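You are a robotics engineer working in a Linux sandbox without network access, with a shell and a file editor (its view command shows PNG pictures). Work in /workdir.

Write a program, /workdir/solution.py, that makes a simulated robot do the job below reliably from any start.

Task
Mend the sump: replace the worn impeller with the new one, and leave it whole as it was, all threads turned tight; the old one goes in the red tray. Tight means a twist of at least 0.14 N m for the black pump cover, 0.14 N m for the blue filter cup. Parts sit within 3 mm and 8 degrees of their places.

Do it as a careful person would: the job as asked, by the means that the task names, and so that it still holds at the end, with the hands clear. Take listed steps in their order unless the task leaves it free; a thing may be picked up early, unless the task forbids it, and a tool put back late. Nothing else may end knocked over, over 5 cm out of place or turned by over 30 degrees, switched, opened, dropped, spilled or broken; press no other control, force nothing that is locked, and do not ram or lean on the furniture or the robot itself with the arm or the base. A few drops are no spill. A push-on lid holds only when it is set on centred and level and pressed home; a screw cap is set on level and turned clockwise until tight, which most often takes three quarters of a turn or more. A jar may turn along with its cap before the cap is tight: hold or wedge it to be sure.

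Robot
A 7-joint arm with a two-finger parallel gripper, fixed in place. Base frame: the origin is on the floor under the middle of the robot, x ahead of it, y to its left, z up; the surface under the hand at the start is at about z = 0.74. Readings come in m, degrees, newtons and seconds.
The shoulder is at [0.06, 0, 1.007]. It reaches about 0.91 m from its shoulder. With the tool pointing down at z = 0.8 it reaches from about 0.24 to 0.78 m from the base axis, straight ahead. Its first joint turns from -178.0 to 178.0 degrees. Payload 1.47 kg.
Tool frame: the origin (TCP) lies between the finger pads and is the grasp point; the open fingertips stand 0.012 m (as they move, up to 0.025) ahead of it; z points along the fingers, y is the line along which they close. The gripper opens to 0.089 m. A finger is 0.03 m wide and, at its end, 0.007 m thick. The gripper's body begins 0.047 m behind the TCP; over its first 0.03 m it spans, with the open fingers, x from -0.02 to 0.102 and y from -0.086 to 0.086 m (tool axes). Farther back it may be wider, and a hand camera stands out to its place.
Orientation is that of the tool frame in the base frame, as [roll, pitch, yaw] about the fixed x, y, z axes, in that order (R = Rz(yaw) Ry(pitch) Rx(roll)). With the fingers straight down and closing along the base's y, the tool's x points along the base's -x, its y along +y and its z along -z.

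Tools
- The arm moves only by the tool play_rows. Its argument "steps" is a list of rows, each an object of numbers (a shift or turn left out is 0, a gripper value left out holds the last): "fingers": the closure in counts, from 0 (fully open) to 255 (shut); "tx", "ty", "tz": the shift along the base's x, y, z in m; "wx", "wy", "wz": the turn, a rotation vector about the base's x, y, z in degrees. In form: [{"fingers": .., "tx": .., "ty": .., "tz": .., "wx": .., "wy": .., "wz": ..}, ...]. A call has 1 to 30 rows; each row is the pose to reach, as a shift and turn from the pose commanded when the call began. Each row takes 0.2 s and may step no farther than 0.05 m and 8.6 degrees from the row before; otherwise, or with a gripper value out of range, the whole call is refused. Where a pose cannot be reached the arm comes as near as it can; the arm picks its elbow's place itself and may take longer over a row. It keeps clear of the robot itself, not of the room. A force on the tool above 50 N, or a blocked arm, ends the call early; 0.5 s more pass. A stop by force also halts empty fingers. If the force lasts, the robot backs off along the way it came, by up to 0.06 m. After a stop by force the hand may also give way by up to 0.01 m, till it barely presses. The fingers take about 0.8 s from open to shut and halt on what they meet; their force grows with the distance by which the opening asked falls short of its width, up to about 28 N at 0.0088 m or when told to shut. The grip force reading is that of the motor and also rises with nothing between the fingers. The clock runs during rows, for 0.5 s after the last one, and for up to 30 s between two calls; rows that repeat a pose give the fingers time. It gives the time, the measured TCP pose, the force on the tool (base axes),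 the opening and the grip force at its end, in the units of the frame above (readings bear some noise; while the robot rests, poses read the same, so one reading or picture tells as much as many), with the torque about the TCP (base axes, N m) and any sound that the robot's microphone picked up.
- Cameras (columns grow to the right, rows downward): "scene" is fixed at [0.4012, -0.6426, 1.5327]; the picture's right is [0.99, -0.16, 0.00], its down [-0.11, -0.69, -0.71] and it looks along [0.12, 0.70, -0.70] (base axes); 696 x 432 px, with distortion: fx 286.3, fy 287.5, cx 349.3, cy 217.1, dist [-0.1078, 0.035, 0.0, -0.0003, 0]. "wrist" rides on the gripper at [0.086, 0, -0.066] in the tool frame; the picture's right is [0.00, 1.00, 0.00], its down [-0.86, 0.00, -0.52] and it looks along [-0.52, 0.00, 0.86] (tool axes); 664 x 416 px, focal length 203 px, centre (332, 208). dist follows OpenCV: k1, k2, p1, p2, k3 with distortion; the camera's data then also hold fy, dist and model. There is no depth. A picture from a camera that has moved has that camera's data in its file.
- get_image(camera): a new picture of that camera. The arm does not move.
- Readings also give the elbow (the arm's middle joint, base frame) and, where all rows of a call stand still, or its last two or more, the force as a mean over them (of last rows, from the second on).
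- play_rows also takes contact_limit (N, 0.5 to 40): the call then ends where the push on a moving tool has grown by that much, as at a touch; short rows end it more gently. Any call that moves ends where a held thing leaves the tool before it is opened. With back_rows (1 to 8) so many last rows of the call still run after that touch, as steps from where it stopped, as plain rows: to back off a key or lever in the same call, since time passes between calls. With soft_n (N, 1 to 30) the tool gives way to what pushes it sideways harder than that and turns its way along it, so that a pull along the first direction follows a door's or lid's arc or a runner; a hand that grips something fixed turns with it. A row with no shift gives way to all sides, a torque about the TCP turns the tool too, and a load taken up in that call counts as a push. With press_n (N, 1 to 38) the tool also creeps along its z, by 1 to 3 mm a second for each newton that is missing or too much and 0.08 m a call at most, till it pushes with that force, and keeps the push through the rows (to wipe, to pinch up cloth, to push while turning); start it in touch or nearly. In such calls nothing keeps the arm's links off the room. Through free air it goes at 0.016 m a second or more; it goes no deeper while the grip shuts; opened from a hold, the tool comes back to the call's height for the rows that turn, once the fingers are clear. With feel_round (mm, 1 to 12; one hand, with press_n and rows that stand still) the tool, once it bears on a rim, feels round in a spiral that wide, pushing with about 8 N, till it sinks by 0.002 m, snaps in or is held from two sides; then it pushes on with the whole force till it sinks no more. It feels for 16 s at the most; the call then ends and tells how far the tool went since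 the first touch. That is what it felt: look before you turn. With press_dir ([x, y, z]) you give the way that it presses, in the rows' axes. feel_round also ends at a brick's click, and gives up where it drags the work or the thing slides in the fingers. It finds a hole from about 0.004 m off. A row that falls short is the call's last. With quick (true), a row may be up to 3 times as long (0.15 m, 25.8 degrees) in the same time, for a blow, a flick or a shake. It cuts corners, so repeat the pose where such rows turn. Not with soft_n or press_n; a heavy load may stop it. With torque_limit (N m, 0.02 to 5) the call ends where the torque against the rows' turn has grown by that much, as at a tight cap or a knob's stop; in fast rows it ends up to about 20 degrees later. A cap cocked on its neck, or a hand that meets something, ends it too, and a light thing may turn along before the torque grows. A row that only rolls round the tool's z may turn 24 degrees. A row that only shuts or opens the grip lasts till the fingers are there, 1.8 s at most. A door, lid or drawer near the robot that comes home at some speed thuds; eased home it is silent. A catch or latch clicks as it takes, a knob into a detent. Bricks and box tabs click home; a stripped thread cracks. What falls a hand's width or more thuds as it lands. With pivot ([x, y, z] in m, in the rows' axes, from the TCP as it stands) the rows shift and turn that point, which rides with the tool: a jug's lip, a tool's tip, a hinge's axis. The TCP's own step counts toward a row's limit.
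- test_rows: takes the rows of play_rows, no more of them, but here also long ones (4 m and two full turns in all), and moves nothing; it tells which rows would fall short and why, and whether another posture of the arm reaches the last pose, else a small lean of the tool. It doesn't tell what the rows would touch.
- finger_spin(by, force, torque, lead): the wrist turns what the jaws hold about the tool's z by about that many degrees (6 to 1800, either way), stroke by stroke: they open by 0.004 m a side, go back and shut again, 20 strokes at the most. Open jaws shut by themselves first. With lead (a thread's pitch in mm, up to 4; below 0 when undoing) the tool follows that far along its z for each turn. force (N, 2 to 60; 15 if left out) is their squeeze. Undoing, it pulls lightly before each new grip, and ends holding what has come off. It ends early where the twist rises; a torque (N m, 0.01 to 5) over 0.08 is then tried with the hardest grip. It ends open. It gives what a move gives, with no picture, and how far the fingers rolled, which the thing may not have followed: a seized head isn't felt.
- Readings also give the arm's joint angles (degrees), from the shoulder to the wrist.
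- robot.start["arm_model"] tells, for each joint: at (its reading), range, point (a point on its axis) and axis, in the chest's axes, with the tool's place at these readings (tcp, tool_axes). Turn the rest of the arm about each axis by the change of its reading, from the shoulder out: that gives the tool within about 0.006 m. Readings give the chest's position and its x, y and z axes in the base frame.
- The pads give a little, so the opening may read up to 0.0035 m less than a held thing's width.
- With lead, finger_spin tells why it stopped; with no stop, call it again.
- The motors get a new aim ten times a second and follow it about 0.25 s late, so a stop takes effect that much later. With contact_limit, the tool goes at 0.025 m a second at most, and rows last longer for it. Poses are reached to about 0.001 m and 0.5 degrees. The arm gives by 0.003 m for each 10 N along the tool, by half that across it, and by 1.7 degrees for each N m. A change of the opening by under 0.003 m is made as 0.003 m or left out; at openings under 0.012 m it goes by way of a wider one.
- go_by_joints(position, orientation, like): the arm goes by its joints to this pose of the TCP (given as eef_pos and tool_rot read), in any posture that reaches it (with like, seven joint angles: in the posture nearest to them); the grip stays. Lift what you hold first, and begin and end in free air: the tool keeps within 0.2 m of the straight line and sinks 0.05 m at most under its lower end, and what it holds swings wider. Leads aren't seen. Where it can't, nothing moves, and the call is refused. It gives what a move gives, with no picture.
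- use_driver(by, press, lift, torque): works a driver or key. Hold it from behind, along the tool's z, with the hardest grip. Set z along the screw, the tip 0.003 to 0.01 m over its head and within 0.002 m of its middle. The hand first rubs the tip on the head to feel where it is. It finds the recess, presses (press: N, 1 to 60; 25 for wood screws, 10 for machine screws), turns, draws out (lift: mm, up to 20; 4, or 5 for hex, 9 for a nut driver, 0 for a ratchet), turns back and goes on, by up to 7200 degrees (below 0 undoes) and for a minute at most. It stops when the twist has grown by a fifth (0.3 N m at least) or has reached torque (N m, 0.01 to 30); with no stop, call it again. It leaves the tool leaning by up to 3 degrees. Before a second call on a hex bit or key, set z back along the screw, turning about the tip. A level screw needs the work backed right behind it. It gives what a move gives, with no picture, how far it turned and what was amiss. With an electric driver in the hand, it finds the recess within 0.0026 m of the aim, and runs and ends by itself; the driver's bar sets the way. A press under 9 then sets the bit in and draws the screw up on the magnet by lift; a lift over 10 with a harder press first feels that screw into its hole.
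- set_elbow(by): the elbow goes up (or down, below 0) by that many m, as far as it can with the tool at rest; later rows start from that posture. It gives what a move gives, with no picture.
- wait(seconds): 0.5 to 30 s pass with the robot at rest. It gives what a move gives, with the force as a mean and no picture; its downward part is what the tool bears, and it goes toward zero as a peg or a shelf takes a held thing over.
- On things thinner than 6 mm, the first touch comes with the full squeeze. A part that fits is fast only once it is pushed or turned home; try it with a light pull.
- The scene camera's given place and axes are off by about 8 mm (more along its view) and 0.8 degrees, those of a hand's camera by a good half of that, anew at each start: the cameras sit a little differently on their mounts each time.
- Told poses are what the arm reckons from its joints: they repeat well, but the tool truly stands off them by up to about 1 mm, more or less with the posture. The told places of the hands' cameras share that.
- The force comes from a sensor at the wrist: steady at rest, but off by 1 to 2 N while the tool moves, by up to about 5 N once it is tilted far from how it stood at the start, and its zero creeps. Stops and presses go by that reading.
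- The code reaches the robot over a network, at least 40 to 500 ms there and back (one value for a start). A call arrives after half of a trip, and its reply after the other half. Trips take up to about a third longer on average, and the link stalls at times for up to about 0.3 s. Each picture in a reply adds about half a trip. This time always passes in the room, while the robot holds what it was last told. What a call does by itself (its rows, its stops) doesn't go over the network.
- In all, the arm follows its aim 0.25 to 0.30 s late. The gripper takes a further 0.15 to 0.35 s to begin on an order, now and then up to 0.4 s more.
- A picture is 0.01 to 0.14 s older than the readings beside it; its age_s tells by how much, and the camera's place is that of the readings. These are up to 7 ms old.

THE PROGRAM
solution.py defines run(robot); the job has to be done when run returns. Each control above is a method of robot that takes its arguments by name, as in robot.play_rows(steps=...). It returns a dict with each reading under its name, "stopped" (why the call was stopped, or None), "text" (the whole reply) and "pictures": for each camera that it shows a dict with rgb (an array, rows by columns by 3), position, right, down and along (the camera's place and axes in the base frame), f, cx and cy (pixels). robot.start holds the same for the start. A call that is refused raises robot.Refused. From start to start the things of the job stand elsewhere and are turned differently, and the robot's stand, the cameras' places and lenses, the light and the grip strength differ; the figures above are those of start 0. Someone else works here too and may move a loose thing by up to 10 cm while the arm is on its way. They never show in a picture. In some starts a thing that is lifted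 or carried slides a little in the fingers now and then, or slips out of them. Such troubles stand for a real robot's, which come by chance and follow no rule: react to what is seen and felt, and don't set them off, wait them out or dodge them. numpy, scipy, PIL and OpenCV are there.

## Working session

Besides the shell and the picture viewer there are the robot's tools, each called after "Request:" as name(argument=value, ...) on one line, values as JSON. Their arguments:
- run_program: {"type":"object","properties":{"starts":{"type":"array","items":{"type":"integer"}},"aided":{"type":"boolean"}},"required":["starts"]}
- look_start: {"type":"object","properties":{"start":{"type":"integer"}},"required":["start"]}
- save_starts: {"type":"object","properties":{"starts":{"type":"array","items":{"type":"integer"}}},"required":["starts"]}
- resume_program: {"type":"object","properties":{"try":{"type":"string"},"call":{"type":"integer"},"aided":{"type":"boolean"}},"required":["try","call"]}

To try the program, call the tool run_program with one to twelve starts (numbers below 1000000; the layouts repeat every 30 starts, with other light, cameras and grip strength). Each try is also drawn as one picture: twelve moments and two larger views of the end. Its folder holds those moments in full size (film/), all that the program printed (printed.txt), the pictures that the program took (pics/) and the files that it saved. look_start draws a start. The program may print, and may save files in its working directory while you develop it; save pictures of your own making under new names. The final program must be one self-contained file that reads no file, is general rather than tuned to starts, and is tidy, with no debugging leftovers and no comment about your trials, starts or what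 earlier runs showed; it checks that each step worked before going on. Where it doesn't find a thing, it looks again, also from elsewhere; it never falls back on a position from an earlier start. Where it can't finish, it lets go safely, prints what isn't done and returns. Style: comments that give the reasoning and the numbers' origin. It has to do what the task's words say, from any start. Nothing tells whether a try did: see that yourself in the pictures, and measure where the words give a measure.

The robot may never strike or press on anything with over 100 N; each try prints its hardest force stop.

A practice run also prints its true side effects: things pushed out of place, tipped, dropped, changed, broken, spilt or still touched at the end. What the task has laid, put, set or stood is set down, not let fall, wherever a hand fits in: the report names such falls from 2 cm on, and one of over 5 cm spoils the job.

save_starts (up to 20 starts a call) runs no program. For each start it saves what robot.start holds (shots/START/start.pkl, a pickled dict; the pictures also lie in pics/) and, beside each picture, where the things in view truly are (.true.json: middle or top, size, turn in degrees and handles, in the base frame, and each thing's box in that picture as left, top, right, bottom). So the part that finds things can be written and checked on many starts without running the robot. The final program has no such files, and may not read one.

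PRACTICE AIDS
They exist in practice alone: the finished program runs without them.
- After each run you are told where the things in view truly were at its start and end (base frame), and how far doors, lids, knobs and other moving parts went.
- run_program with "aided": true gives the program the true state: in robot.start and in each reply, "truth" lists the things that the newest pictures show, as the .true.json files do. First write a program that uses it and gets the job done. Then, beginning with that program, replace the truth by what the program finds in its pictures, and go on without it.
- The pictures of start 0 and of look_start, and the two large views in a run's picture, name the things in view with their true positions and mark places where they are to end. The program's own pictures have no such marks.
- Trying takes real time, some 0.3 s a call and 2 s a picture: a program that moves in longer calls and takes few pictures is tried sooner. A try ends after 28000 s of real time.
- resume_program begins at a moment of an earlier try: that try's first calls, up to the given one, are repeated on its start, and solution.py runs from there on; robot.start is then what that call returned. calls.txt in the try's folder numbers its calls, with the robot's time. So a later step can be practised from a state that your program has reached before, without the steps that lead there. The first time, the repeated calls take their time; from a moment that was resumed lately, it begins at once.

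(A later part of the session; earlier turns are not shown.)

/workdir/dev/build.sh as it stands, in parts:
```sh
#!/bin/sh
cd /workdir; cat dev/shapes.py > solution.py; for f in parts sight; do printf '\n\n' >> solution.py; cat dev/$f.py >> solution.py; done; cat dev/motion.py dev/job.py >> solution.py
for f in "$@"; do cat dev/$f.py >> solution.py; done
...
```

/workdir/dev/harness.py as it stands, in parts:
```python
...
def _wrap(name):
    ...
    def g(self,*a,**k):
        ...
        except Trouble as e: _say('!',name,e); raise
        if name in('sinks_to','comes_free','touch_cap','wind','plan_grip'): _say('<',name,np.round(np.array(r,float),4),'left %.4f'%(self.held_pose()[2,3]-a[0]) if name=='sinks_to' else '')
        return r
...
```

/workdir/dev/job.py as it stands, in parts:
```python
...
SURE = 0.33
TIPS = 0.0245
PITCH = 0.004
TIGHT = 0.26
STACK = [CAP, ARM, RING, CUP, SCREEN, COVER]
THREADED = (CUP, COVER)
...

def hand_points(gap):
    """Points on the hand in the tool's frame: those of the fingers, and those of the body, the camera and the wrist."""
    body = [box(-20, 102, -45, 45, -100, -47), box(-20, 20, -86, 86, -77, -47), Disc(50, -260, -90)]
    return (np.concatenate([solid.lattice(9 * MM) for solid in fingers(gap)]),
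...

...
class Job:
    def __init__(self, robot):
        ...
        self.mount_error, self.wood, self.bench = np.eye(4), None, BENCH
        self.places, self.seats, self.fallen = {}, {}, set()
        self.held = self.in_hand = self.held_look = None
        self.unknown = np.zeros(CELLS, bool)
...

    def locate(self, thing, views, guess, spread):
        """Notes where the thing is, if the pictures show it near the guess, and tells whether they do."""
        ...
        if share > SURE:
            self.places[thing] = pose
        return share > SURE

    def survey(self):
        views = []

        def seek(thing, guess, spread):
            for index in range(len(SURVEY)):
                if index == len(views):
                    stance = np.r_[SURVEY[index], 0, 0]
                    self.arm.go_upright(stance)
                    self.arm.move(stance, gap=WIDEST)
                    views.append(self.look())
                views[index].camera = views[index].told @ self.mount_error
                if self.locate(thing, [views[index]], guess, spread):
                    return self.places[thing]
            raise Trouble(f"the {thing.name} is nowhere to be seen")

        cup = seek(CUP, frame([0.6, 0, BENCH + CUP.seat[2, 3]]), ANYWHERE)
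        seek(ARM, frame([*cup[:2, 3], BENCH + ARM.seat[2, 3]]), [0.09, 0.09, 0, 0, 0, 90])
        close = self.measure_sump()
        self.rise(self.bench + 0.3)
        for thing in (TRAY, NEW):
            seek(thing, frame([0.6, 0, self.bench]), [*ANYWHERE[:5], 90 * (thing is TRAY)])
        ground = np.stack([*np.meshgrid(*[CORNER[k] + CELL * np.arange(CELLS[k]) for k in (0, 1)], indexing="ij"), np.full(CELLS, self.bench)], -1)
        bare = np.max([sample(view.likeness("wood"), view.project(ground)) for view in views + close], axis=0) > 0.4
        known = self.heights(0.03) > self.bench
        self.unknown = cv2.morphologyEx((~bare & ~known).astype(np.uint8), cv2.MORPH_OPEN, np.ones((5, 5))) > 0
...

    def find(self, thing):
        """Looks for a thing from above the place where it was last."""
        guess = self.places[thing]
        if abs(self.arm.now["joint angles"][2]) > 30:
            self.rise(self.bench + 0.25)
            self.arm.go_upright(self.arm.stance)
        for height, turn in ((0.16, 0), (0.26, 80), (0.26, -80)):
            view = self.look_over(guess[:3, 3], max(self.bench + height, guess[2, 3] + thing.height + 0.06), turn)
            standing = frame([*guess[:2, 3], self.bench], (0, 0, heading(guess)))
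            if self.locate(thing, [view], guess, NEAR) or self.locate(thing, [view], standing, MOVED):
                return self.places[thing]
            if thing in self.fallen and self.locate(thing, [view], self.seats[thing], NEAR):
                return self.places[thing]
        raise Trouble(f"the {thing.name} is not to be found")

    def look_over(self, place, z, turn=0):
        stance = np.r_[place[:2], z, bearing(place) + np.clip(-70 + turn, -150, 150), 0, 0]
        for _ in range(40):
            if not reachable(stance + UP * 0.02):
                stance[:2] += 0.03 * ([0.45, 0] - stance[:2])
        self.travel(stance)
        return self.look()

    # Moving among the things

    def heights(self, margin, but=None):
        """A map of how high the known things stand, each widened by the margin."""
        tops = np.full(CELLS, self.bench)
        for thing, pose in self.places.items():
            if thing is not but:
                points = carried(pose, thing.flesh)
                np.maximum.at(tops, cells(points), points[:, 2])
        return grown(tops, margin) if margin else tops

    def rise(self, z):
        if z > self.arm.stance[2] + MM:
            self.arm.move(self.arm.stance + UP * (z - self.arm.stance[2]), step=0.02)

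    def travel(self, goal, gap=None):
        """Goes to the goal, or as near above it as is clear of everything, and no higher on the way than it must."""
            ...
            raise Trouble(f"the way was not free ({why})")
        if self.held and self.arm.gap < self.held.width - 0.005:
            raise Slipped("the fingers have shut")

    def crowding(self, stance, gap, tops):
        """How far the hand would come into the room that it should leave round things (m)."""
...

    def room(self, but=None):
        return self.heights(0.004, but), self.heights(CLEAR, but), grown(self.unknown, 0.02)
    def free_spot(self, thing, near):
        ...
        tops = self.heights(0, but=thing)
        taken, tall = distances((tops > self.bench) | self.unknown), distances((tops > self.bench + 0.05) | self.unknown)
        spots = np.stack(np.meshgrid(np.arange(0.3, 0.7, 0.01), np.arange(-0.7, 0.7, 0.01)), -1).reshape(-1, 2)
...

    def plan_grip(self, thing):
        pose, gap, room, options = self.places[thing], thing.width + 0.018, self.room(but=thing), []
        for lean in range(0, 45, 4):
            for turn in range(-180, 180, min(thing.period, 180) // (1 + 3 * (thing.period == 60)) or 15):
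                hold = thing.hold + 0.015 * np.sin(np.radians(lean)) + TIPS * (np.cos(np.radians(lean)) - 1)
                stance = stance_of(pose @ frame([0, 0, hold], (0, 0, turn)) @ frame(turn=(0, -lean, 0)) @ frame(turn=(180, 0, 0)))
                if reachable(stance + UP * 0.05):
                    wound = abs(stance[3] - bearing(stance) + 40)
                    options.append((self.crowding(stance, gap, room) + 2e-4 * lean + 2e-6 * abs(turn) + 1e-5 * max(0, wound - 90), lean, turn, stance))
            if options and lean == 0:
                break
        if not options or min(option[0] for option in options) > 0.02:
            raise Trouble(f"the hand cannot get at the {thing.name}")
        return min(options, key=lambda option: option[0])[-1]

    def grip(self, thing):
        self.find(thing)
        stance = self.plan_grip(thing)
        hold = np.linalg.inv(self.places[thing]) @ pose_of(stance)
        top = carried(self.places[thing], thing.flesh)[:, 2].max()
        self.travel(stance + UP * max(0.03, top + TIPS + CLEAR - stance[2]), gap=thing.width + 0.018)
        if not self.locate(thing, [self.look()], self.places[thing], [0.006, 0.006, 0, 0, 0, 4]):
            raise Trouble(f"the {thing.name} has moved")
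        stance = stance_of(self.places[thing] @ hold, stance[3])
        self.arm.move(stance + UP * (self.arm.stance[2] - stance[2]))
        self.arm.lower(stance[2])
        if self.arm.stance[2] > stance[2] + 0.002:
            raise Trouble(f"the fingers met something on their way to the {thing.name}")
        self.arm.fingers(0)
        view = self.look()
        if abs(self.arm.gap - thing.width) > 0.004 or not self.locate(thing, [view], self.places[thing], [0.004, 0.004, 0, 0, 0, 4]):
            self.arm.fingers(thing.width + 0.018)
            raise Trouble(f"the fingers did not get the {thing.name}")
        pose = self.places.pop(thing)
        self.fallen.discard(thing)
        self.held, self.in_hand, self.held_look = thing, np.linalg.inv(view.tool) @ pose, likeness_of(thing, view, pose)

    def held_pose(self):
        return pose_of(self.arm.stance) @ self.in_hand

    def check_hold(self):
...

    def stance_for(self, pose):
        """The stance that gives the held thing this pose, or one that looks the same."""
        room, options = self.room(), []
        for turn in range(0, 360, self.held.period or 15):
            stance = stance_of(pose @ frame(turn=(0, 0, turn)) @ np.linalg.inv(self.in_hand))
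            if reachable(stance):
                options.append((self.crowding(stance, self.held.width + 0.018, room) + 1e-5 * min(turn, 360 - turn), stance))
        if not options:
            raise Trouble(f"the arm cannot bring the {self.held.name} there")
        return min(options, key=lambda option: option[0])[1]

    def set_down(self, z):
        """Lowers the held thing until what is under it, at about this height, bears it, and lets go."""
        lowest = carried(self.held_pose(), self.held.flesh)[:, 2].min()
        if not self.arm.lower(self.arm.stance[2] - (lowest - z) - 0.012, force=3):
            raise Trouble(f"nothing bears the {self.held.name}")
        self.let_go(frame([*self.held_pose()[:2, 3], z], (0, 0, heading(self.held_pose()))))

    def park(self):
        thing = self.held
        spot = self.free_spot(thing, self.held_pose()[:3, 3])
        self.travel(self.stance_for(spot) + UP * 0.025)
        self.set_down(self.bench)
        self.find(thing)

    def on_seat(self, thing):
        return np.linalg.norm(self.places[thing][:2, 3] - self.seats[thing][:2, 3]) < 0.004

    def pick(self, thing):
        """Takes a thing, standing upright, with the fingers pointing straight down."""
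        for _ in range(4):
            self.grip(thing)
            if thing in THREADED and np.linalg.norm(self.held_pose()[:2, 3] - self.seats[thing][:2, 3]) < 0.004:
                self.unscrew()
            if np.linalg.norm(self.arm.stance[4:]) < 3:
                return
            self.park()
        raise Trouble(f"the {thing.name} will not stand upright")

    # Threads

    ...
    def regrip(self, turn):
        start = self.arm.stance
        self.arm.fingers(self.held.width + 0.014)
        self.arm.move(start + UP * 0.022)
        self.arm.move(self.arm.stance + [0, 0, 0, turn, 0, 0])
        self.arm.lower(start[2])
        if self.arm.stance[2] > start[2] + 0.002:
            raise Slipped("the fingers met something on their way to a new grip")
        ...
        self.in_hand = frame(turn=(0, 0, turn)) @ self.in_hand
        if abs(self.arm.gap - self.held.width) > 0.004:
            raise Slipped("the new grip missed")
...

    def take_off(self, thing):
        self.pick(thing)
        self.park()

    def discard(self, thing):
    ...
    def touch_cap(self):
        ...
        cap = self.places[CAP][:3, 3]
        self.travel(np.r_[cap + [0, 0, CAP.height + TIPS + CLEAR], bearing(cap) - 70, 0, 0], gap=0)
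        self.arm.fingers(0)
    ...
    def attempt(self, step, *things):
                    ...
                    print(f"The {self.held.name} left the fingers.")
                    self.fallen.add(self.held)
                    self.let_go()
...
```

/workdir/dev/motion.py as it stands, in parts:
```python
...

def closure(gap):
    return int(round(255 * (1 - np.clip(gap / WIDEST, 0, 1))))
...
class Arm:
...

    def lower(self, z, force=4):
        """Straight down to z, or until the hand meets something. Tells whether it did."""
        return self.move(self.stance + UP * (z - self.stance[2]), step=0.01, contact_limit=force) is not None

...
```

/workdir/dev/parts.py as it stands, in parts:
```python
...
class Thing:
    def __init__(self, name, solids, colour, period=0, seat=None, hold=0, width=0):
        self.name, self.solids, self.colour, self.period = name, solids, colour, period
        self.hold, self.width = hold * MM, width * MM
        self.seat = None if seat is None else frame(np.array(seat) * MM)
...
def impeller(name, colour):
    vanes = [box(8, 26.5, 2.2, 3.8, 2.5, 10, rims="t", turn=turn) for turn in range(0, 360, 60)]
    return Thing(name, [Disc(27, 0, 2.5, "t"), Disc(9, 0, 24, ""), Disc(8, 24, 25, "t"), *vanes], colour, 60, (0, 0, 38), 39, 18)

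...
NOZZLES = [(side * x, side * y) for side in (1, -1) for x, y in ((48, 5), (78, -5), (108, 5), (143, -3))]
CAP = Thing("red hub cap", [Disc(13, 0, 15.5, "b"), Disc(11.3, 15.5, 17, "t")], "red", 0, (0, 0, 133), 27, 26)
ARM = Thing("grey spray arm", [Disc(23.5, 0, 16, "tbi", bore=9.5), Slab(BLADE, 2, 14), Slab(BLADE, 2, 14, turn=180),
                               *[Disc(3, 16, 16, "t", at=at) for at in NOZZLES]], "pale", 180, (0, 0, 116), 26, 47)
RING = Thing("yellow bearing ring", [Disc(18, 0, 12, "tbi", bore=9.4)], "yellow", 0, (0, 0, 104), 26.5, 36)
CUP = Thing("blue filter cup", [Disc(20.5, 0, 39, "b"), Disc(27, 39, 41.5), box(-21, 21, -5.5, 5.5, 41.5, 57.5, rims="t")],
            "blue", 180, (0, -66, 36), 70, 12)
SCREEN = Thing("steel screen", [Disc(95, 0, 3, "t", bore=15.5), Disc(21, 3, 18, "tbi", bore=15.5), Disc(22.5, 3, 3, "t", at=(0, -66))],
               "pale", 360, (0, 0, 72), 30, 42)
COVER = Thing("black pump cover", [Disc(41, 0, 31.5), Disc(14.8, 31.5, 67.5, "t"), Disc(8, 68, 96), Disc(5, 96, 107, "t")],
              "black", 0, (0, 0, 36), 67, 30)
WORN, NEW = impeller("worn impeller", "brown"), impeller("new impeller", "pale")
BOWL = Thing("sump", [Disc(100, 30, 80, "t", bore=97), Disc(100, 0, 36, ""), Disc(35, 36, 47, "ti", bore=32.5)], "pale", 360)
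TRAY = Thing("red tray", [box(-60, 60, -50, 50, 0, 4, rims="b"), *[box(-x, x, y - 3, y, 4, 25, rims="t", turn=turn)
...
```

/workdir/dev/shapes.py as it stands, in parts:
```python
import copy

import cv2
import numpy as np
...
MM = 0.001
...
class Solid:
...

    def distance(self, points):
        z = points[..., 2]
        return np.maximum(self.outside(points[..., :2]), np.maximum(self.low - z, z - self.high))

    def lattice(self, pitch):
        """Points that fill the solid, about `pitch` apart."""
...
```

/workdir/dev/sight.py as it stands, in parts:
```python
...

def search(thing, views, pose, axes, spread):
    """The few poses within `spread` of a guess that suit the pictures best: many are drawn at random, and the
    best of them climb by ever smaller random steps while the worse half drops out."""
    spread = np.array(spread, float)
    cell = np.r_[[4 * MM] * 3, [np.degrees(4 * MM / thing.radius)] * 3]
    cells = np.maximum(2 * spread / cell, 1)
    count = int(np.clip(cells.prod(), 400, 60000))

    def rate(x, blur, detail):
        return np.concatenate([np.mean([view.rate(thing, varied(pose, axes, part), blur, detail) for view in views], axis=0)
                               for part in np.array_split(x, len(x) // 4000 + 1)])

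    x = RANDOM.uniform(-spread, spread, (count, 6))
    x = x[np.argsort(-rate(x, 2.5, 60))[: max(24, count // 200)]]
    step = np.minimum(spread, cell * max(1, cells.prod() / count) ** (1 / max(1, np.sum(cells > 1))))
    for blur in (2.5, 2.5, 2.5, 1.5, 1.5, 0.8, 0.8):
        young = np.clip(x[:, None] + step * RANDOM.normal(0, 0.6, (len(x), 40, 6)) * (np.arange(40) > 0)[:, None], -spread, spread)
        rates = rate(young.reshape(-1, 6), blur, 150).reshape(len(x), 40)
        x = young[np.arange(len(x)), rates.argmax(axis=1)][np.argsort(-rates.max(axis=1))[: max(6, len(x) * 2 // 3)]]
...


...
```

View /tmp/m.png

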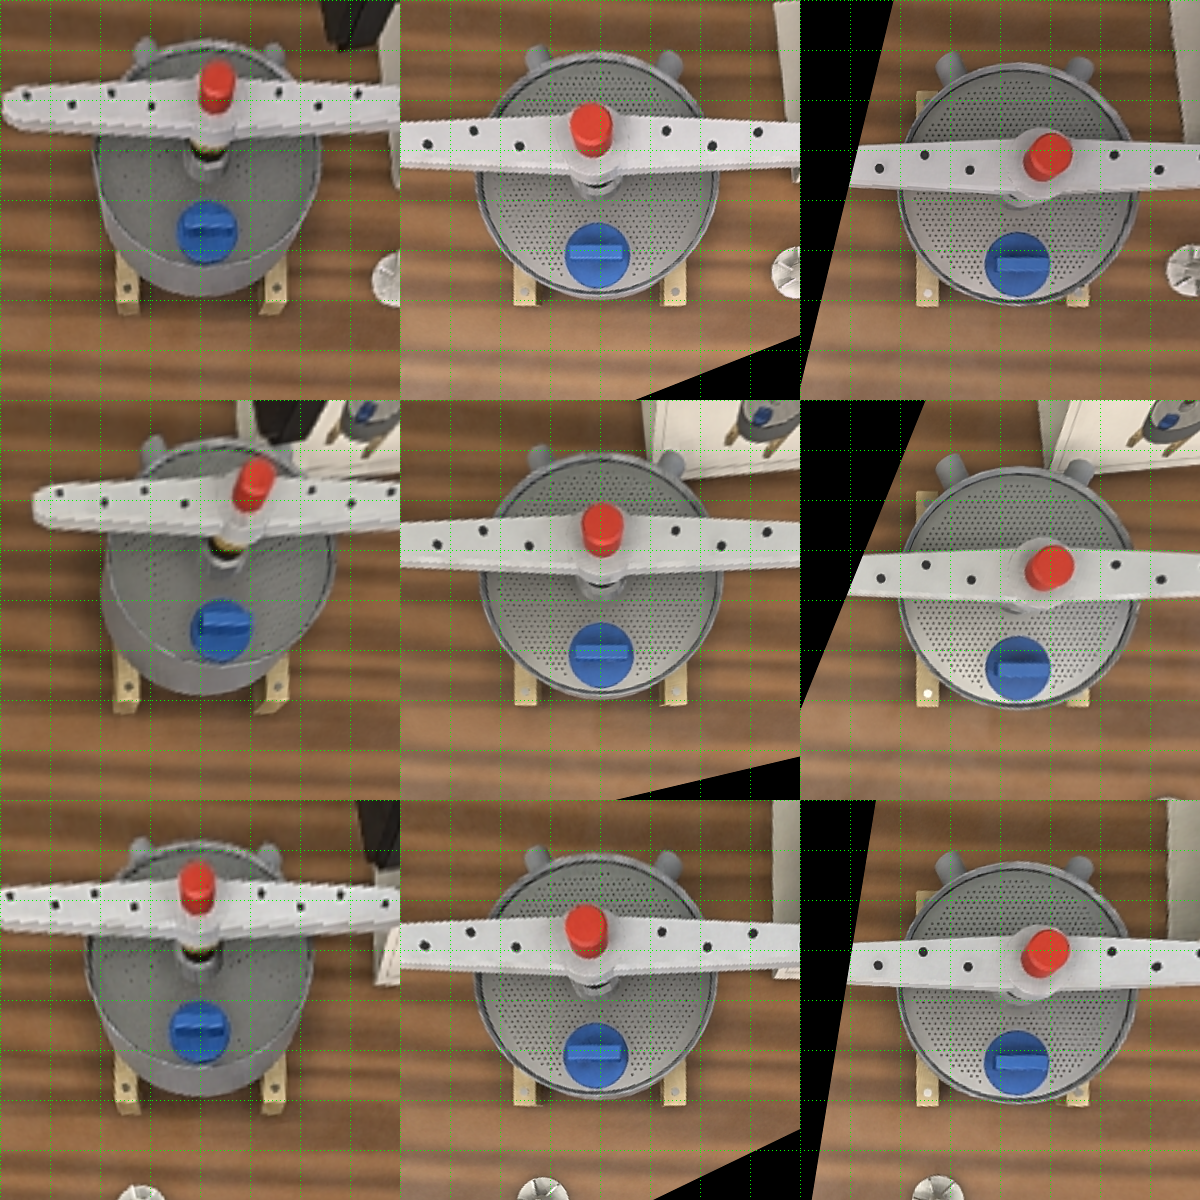

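```bash
cd /workdir; python3 - <<'E'
def edit(p,pairs):
    s=open(p).read()
    for a,b in pairs:
        assert s.count(a)==1,(p,a,s.count(a)); s=s.replace(a,b)
    open(p,'w').write(s)
def between(p,a,b,new):
    s=open(p).read(); i=s.index(a); j=s.index(b,i); open(p,'w').write(s[:i]+new+s[j:])
open('dev/ed.py','w').write('''def edit(p,pairs):
    p='/workdir/dev/'+p; s=open(p).read()
    for a,b in pairs:
        assert s.count(a)==1,(p,a,s.count(a)); s=s.replace(a,b)
    open(p,'w').write(s)
def between(p,a,b,new):
    p='/workdir/dev/'+p; s=open(p).read(); i=s.index(a); j=s.index(b,i); open(p,'w').write(s[:i]+new+s[j:])
''')
exec(open('dev/ed.py').read())
edit('shapes.py',[('''    def distance(self, points):
        z = points[..., 2]
        return np.maximum(self.outside(points[..., :2]), np.maximum(self.low - z, z - self.high))

''','')])
edit('parts.py',[('''
    def distance(self, points):
        return np.min([solid.distance(points) for solid in self.solids], axis=0)
''',''),
("seat=None, hold=0, width=0):","seat=None, neck=(0, 0), waist=None):"),
("self.hold, self.width = hold * MM, width * MM","self.neck, self.waist = np.array(neck) * MM, np.array(waist or neck) * MM"),
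("(0, 0, 38), 39, 18)","(0, 0, 38), (19, 18), (1, 54))"),
("(0, 0, 133), 27, 26)","(0, 0, 133), (7, 26))"),
("(0, 0, 116), 26, 47)","(0, 0, 116), (6, 47))"),
("(0, 0, 104), 26.5, 36)","(0, 0, 104), (6.5, 36))"),
("(0, -66, 36), 70, 12)","(0, -66, 36), (50, 12), (39, 54))"),
("(0, 0, 72), 30, 42)","(0, 0, 72), (10, 42))"),
("(0, 0, 36), 67, 30)","(0, 0, 36), (47, 30), (52, 30))"),
('''Disc(35, 36, 47, "ti", bore=32.5)], "pale", 360)''','''Disc(35, 36, 47, "ti", bore=32.5),
                      *[box(x, x + 22, -105, 105, 0, 30, rims="") for x in (-85, 63)], box(-70, 70, 90, 122, 30, 62, rims="")], "pale", 360)'''),
])
edit('motion.py',[('''    def lower(self, z, force=4):
        """Straight down to z, or until the hand meets something. Tells whether it did."""
        return self.move(self.stance + UP * (z - self.stance[2]), step=0.01, contact_limit=force) is not None''',
'''    def lower(self, z, step=0.002):
        """Straight down to z, or until the hand meets something. Tells whether it did."""
        return self.move(self.stance + UP * (z - self.stance[2]), step=step, contact_limit=3.5) is not None'''),
('''def closure(gap):''','''def within_reach(stance):
    """The stance, drawn in over the middle of the bench until the arm reaches it with 2 cm to spare."""
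    stance = np.array(stance, float)
    for _ in range(60):
        if not reachable(stance + UP * 0.02):
            stance[:2] += 0.03 * ([0.45, 0] - stance[:2])
    return stance


def closure(gap):''')])
between('sight.py','def search(','def locate(','''def search(thing, views, pose, axes, spread):
    """The few poses within `spread` of a guess that suit the pictures best: many are drawn at random, and the
    best of them climb by ever smaller random steps while the worse third drops out."""
    cell = np.r_[[4 * MM] * 3, [np.degrees(4 * MM / thing.radius)] * 3]
    cells = np.maximum(2 * spread / cell, 1)
    count = int(np.clip(cells.prod(), 400, 60000))

    def rate(x, blur, detail):
        return np.concatenate([np.mean([view.rate(thing, varied(pose, axes, part), blur, detail) for view in views], axis=0)
                               for part in np.array_split(x, len(x) // 4000 + 1)])

    x = RANDOM.uniform(-spread, spread, (count, 6))
    x = x[np.argsort(-rate(x, 2.5, 60))[: max(24, count // 200)]]
    stride = max(1, cells.prod() / count) ** (1 / max(1, np.sum(cells > 1)))
    while stride > 0.1:
        step = np.minimum(spread, cell * stride) * RANDOM.normal(0, 0.6, (len(x), 40, 6))
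        young = np.clip(x[:, None] + step * (np.arange(40) > 0)[:, None], -spread, spread)
        rates = rate(young.reshape(-1, 6), 2.5 if stride > 0.4 else 1.5 if stride > 0.2 else 0.8, 150).reshape(len(x), 40)
        x = young[np.arange(len(x)), rates.argmax(axis=1)][np.argsort(-rates.max(axis=1))[: max(6, len(x) * 2 // 3)]]
        stride *= 0.7
    return x[:6]


''')
edit('job.py',[
("TIPS = 0.0245\n","TIPS = 0.0245\nPAD = 0.020\nSTEEPEST = 55\n"),
("Disc(50, -260, -90)]","Disc(50, -200, -90), Disc(125, -300, -200)]"),
("self.places, self.seats, self.fallen = {}, {}, set()\n        self.held = self.in_hand = self.held_look = None",
 "self.places, self.seats, self.astray, self.barred = {}, {}, set(), []\n        self.held = self.in_hand = self.held_look = self.width = None"),
("known = self.heights(0.03) > self.bench","known = self.heights(0.03) > self.bench + MM"),
("distances((tops > self.bench) | self.unknown)","distances((tops > self.bench + MM) | self.unknown)"),
("self.arm.gap < self.held.width - 0.005","self.arm.gap < self.width - 0.005"),
("self.arm.fingers(self.held.width + 0.014)","self.arm.fingers(self.width + 0.014)"),
("abs(self.arm.gap - self.held.width) > 0.004","abs(self.arm.gap - self.width) > 0.004"),
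("        self.arm.lower(start[2])\n","        self.arm.lower(start[2], step=0.004)\n"),
("self.fallen.add(self.held)","self.astray.add(self.held)"),
("            self.places[thing] = pose\n            raise Trouble(f\"the {thing.name} does not sit right\")","            self.astray.add(thing)\n            raise Trouble(f\"the {thing.name} does not sit right\")"),
("        self.rise(self.bench + 0.25)\n\n\ndef run","        self.retreat()\n\n\ndef run"),
])
between('job.py','    def survey(self):','        ground = np.stack(','''    def survey(self):
        views = []

        def seek(thing, rough_place):
            for index, stance in enumerate(SURVEY):
                if index == len(views):
                    self.arm.go_upright(np.r_[stance, 0, 0])
                    self.arm.move(np.r_[stance, 0, 0], gap=WIDEST)
                    views.append(self.look())
                views[index].camera = views[index].told @ self.mount_error
                if self.locate(thing, [views[index]], *rough_place(views[index])):
                    return
            raise Trouble(f"the {thing.name} is nowhere to be seen")

        def by_the_cup(view):
            self.places[CUP] = locate(CUP, [view], frame([0.6, 0, BENCH + CUP.seat[2, 3]]), ANYWHERE)[0]
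            return frame([*self.places[CUP][:2, 3], BENCH + ARM.seat[2, 3]]), [0.09, 0.09, 0, 0, 0, 90]

        seek(ARM, by_the_cup)
        close = self.measure_sump()
        self.retreat()
        for thing in (TRAY, NEW):
            seek(thing, lambda view: (locate(thing, [view], frame([0.6, 0, self.bench]), ANYWHERE)[0], [0.04, 0.04, 0, 0, 0, 90]))
''')
between('job.py','    def find(self, thing):','    # Moving among the things','''    def find(self, thing):
        """Looks for a thing from above the place where it was last; if it isn't simply there, from two more sides."""
        guess = self.places[thing]
        if abs(self.arm.now["joint angles"][2]) > 30:
            self.retreat()
            self.arm.go_upright(self.arm.stance)
        middle = carried(guess, thing.middle)
        z = max(self.bench + 0.16, carried(guess, thing.flesh)[:, 2].max() + 0.06)
        views = [self.look_over(middle, z)]
        if thing not in self.astray and self.locate(thing, views, guess, NEAR):
            return
        views += [self.look_over(middle, z, turn) for turn in (95, 190)]
        standing = frame([*middle[:2], self.bench], (0, 0, heading(guess)))
        sunk = frame([0, 0, (self.bench - guess[2, 3]) / 2]) @ guess
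        drop = (guess[2, 3] - self.bench) / 2 + 0.015
        tries = [(standing, [*MOVED[:5], thing.period / 2], 0), (sunk, [0.05, 0.05, drop, 30, 30, 30], 0.05)]
        if thing in self.seats:
            tries.insert(0, (self.seats[thing] @ frame(turn=(0, 0, heading(guess) - heading(self.seats[thing]))), [0.003, 0.003, 0.005, 0, 0, 30], 0))
        if thing not in (ARM, SCREEN, TRAY):
            tries.append((sunk, [0.13, 0.13, drop, 180, 180, 180], 0.07))
        found = [(*locate(thing, views, pose, spread, others=self.places.items()), doubt) for pose, spread, doubt in tries]
        pose, share, _ = max(found, key=lambda result: result[1] - result[2])
        if share > SURE:
            self.places[thing] = pose
            self.astray.discard(thing)
            return
        self.astray.add(thing)
        view = self.look_over([*(middle[:2] * 0.5 + [0.2, 0])], self.bench + 0.38, RANDOM.uniform(-60, 180))
        pose, share = locate(thing, [view], standing, [0.35, 0.35, 0, 0, 0, thing.period / 2], others=self.places.items())
        if share > SURE / 2:
            self.places[thing] = pose
        raise Trouble(f"the {thing.name} is not where it was")

    def look_over(self, place, z, turn=0):
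        self.travel(within_reach([*place[:2], z, bearing(place) - 70 + turn, 0, 0]))
        return self.look()

''')
edit('job.py',[('''    def travel(self, goal, gap=None):''','''    def retreat(self):
        """Takes the hand up, well clear of everything."""
        self.travel(within_reach([*self.arm.stance[:2], self.bench + 0.25, self.arm.stance[3], 0, 0]))

    def travel(self, goal, gap=None):''')])
between('job.py','    def plan_grip(self, thing):','    def held_pose(self):','''    def plan_grip(self, thing):
        """The stance for taking the thing that leaves the hand most room, and the width that it then holds."""
        pose, room, options = self.places[thing], self.room(but=thing), []
        for slant in range(0, 165, 5):
            height, width = thing.neck if slant < STEEPEST else thing.waist
            sine, cosine = np.sin(np.radians(slant)), np.cos(np.radians(slant))
            up, back = (PAD + 0.015 * sine + TIPS * (cosine - 1), 0) if slant < STEEPEST else (0, PAD)
            for turn in range(-180, 180, 180 if thing is ARM or (thing is CUP and slant < STEEPEST) else 15):
                hold = frame([0, 0, height + up], (0, 0, turn)) @ frame(turn=(0, -slant, 0)) @ frame([0, 0, back], (180, 0, 0))
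                stance = stance_of(pose @ hold)
                lean = np.linalg.norm(stance[4:])
                if lean < STEEPEST and reachable(stance + UP * 0.05):
                    lift = min(0.006, self.tip_depth(stance, width, self.heights(0, but=thing))) if tilt(pose) > 3 else 0
                    stance = stance + UP * lift
                    cost = (self.crowding(stance, width + 0.018, room) + lift / 3 + 2e-4 * slant + 1e-4 * lean + 2e-6 * abs(turn)
                            + 1e-5 * max(0, abs(stance[3] - bearing(stance) + 40) - 90))
                    cost += 0.01 * sum(np.linalg.norm(stance[:3] - bad[:3]) < 0.01 and abs(nearest(stance[3] - bad[3], 0, 180)) < 20 for bad in self.barred)
                    options.append((cost, stance, width))
            if options and min(option[0] for option in options) < 2e-4 * (slant + 5):
                break
        if not options:
            raise Trouble(f"the {thing.name} is out of reach")
        return min(options, key=lambda option: option[0])[1:]

    def grip(self, thing):
        self.find(thing)
        self.astray.add(thing)
        stance, self.width = self.plan_grip(thing)
        hold = np.linalg.inv(self.places[thing]) @ pose_of(stance)
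        top = carried(self.places[thing], thing.flesh)[:, 2].max()
        self.travel(stance + UP * max(0.03, top + TIPS + CLEAR - stance[2]), gap=self.width + 0.018)
        if not self.locate(thing, [self.look()], self.places[thing], [0.006, 0.006, 0, 0, 0, 4]):
            raise Trouble(f"the {thing.name} has moved")
        stance = stance_of(self.places[thing] @ hold, stance[3])
        self.arm.move(stance + UP * (self.arm.stance[2] - stance[2]))
        self.arm.lower(stance[2], step=0.004)
        if self.arm.stance[2] > stance[2] + 0.003:
            self.barred.append(stance)
            raise Trouble(f"the fingers met something on their way to the {thing.name}")
        self.arm.fingers(0)
        view = self.look()
        spread = [0.004, 0.004, 0, 0, 0, 4] if tilt(self.places[thing]) < 3 else [0.008, 0.008, 0.006, 12, 12, 12]
        if abs(self.arm.gap - self.width) > 0.004 or not self.locate(thing, [view], self.places[thing], spread):
            self.barred.append(stance)
            self.arm.fingers(self.width + 0.018)
            raise Trouble(f"the fingers did not get the {thing.name}")
        pose = self.places.pop(thing)
        self.astray.discard(thing)
        self.held, self.in_hand, self.held_look = thing, np.linalg.inv(view.tool) @ pose, likeness_of(thing, view, pose)

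''')
edit('job.py',[("        self.arm.fingers(thing.width + 0.018)\n\n    def stance_for","        self.arm.fingers(self.width + 0.018)\n\n    def stance_for")])
between('job.py','    def crowding(self, stance, gap, tops):','    def room(self','''    def tip_depth(self, stance, gap, tops):
        """How far the fingers would dip into a map of heights (m)."""
        tips = carried(pose_of(stance), hand_points(gap)[0])
        return max(0, np.max(tops[cells(tips)] - tips[:, 2]) + MM)

    def crowding(self, stance, gap, room):
        """How far the hand would come into the room that it should leave round things (m)."""
        body = carried(pose_of(stance), hand_points(gap)[1])
        return (self.tip_depth(stance, gap, room[0]) + max(0, np.max(room[1][cells(body)] - body[:, 2]) + 0.005)
                + 0.01 * np.mean(room[2][cells(body)]))

''')
between('job.py','    def stance_for(self, pose):','    # Threads','''    def stance_for(self, pose):
        """The stance that gives the held thing this pose or one that looks the same, or stands it up as far as the hand can lean."""
        room, options = self.room(), []
        slanted = tilt(self.in_hand) < 165
        for turn in range(0, 360, 15 if slanted and self.held is not ARM else self.held.period or 15):
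            stance = stance_of(pose @ frame(turn=(0, 0, turn)) @ np.linalg.inv(self.in_hand))
            stance[4:] *= STEEPEST / max(STEEPEST, np.linalg.norm(stance[4:]))
            if reachable(stance):
                awry = abs(stance[3] - bearing(stance)) * 20 if slanted else min(turn, 360 - turn)
                options.append((self.crowding(stance, self.width + 0.018, room) + 1e-5 * awry, stance))
        if not options:
            raise Trouble(f"the arm cannot bring the {self.held.name} there")
        return min(options, key=lambda option: option[0])[1]

    def set_down(self, z):
        """Lowers the held thing until what is under it, at about this height, bears it, and lets go."""
        points = np.r_[carried(self.in_hand, self.held.flesh), hand_points(self.width)[0]]
        level = self.arm.stance[2] - (carried(pose_of(self.arm.stance), points)[:, 2].min() - z)
        if not self.arm.lower(level - 0.012):
            raise Trouble(f"nothing bears the {self.held.name}")
        if self.arm.stance[2] > level + 0.015:
            self.unknown[cells(carried(pose_of(self.arm.stance), points))] = True
            raise Trouble(f"something is in the way under the {self.held.name}")
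        pose = self.held_pose()
        if tilt(pose) > 10:
            self.astray.add(self.held)
            self.let_go()
        else:
            self.let_go(frame([*pose[:2, 3], z], (0, 0, heading(pose))))

    def park(self):
        thing = self.held
        self.travel(self.stance_for(self.free_spot(thing, self.held_pose()[:3, 3])) + UP * 0.025)
        self.set_down(self.bench)
        self.find(thing)

    def pick(self, thing):
        """Takes a thing, standing upright, with the fingers pointing straight down. One that leans or lies, or that
        only a leaning hand reaches, is first stood on a free place."""
        for _ in range(5):
            self.grip(thing)
            if thing in THREADED and np.linalg.norm(self.held_pose()[:3, 3] - self.seats[thing][:3, 3]) < 0.006:
                self.unscrew()
            if np.linalg.norm(self.arm.stance[4:]) < 3 and tilt(self.held_pose()) < 3:
                return
            self.park()
        raise Trouble(f"the {thing.name} will not stand upright")

''')
edit('job.py',[('''    def take_off(self, thing):
        self.pick(thing)
        self.park()
''','''    def take_off(self, thing):
        self.pick(thing)
        self.park()
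'''),
("        self.travel(np.r_[cap + [0, 0, CAP.height + TIPS + CLEAR], bearing(cap) - 70, 0, 0], gap=0)","        self.travel(np.r_[cap + [0, 0, CAP.height + TIPS + CLEAR], bearing(cap) - 70, 0, 0], gap=0)"),
("def hand_points(gap):","@functools.lru_cache(64)\ndef hand_points(gap):"),
("lift = min(0.006, self.tip_depth(stance, width, self.heights(0, but=thing))) if","lift = min(0.006, self.tip_depth(stance, width, tops)) if"),
("        pose, room, options = self.places[thing], self.room(but=thing), []\n","        pose, tops, room, options = self.places[thing], self.heights(0, but=thing), self.room(but=thing), []\n"),
])
edit('shapes.py',[("import copy\n","import copy\nimport functools\n")])
edit('harness.py',[("_say('<',name,np.round(np.array(r,float),4)","_say('<',name,np.round(np.hstack(r) if name=='plan_grip' else np.array(r,float),4)")])
open('dev/drops.py','w').write('''

# ---------------- forced drops (dev) ----------------
_D=dict(rng=None,done=set(),first=0)
_follow=Arm.follow
def _f(self,stances,gap=None,**o):
    j=_st['job']
    if _D['rng'] is None:
        _D['rng']=np.random.default_rng(int(j.robot.start['pictures']['wrist']['rgb'].sum())); _D['first']=_D['rng'].choice([0,0,2,3,3,5,6]); _say('first drop from',_D['first'])
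    r=_D['rng']; caller=__import__('sys')._getframe(1).f_code.co_name
    if j.held and caller=='travel' and len(stances)>4 and tilt(j.in_hand)>170:
        back=bool(WORN in j.places and np.linalg.norm(j.places[WORN][:2,3]-j.places[TRAY][:2,3])<.06 and j.held is not WORN); key=(j.held.name,back)
        if key not in _D['done'] and (back or [*STACK,WORN,NEW].index(j.held)>=_D['first']):
            _D['done'].add(key); tops=j.heights(0); ok=[]
            for i,s in enumerate(stances):
                p=carried(pose_of(s)@j.in_hand,j.held.flesh); fall=np.min(p[:,2]-tops[cells(p)]); far=np.linalg.norm(p.mean(0)[:2]-j.places[BOWL][:2,3])
                if fall<.055: ok.append((i,3 if far<.06 else 1 if far<.1 else .3 if far<.2 else 1.5,fall))
            if ok and r.random()<.7:
                w=np.array([k[1] for k in ok]); i,_,fall=ok[r.choice(len(ok),p=w/w.sum())]
                if i: _follow(self,stances[:i])
                _follow(self,[stances[i],stances[min(i+1,len(stances)-1)]],gap=j.width+.012)
                _say('! DROP',j.held.name,'fall %.3f'%fall,(j.held_pose()[:3,3]-j.places[BOWL][:3,3]).round(3)); raise Slipped('forced')
    return _follow(self,stances,gap,**o)
Arm.follow=_f
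''')
E
sh dev/build.sh harness drops; python3 - <<'E'
exec(open('/workdir/dev/v.py').read())
# survey check on recorded pictures
import glob,time
for run in sorted(glob.glob('/workdir/runs/025_*')):
    d=load(run.split('/')[-1]); v=view_of(d[0]); out=[]
    c=locate(CUP,[v],frame([0.6,0,BENCH+CUP.seat[2,3]]),ANYWHERE)[0]
    out.append(locate(ARM,[v],frame([*c[:2,3],BENCH+ARM.seat[2,3]]),[.09,.09,0,0,0,90])[1])
    v.camera=v.told@d[-1]['err']
    for t,k in ((TRAY,'tray'),(NEW,'new')):
        r=locate(t,[v],frame([.6,0,d[-1]['bench']]),ANYWHERE)[0]; p,q=locate(t,[v],r,[.04,.04,0,0,0,min(90,t.period/2)],others=[(a,b) for a,b in others_of(d[-1]) if a in (BOWL,ARM)])
        out+= [q,np.linalg.norm(p[:2,3]-d[0]['T'][k]['centre'][:2])*1e3 if k in d[0]['T'] else -1]
    print(run[-8:],np.round(out,2))
E
```

```text
1166 solution.py
5_start0 [ 0.65  0.44 -1.    0.54  2.91]
5_start1 [ 0.65  0.38 -1.    0.57  0.94]
_start14 [  0.58   0.46  -1.     0.24 344.38]
_start17 [ 0.45  0.42 -1.    0.56  2.03]
5_start5 [ 0.47  0.45 -1.    0.54  0.96]
5_start7 [ 0.53  0.42 -1.    0.51  1.15]
5_start8 [ 0.41  0.32 -1.    0.47  1.46]
5_start9 [ 0.58  0.51 -1.    0.5   4.29]
```

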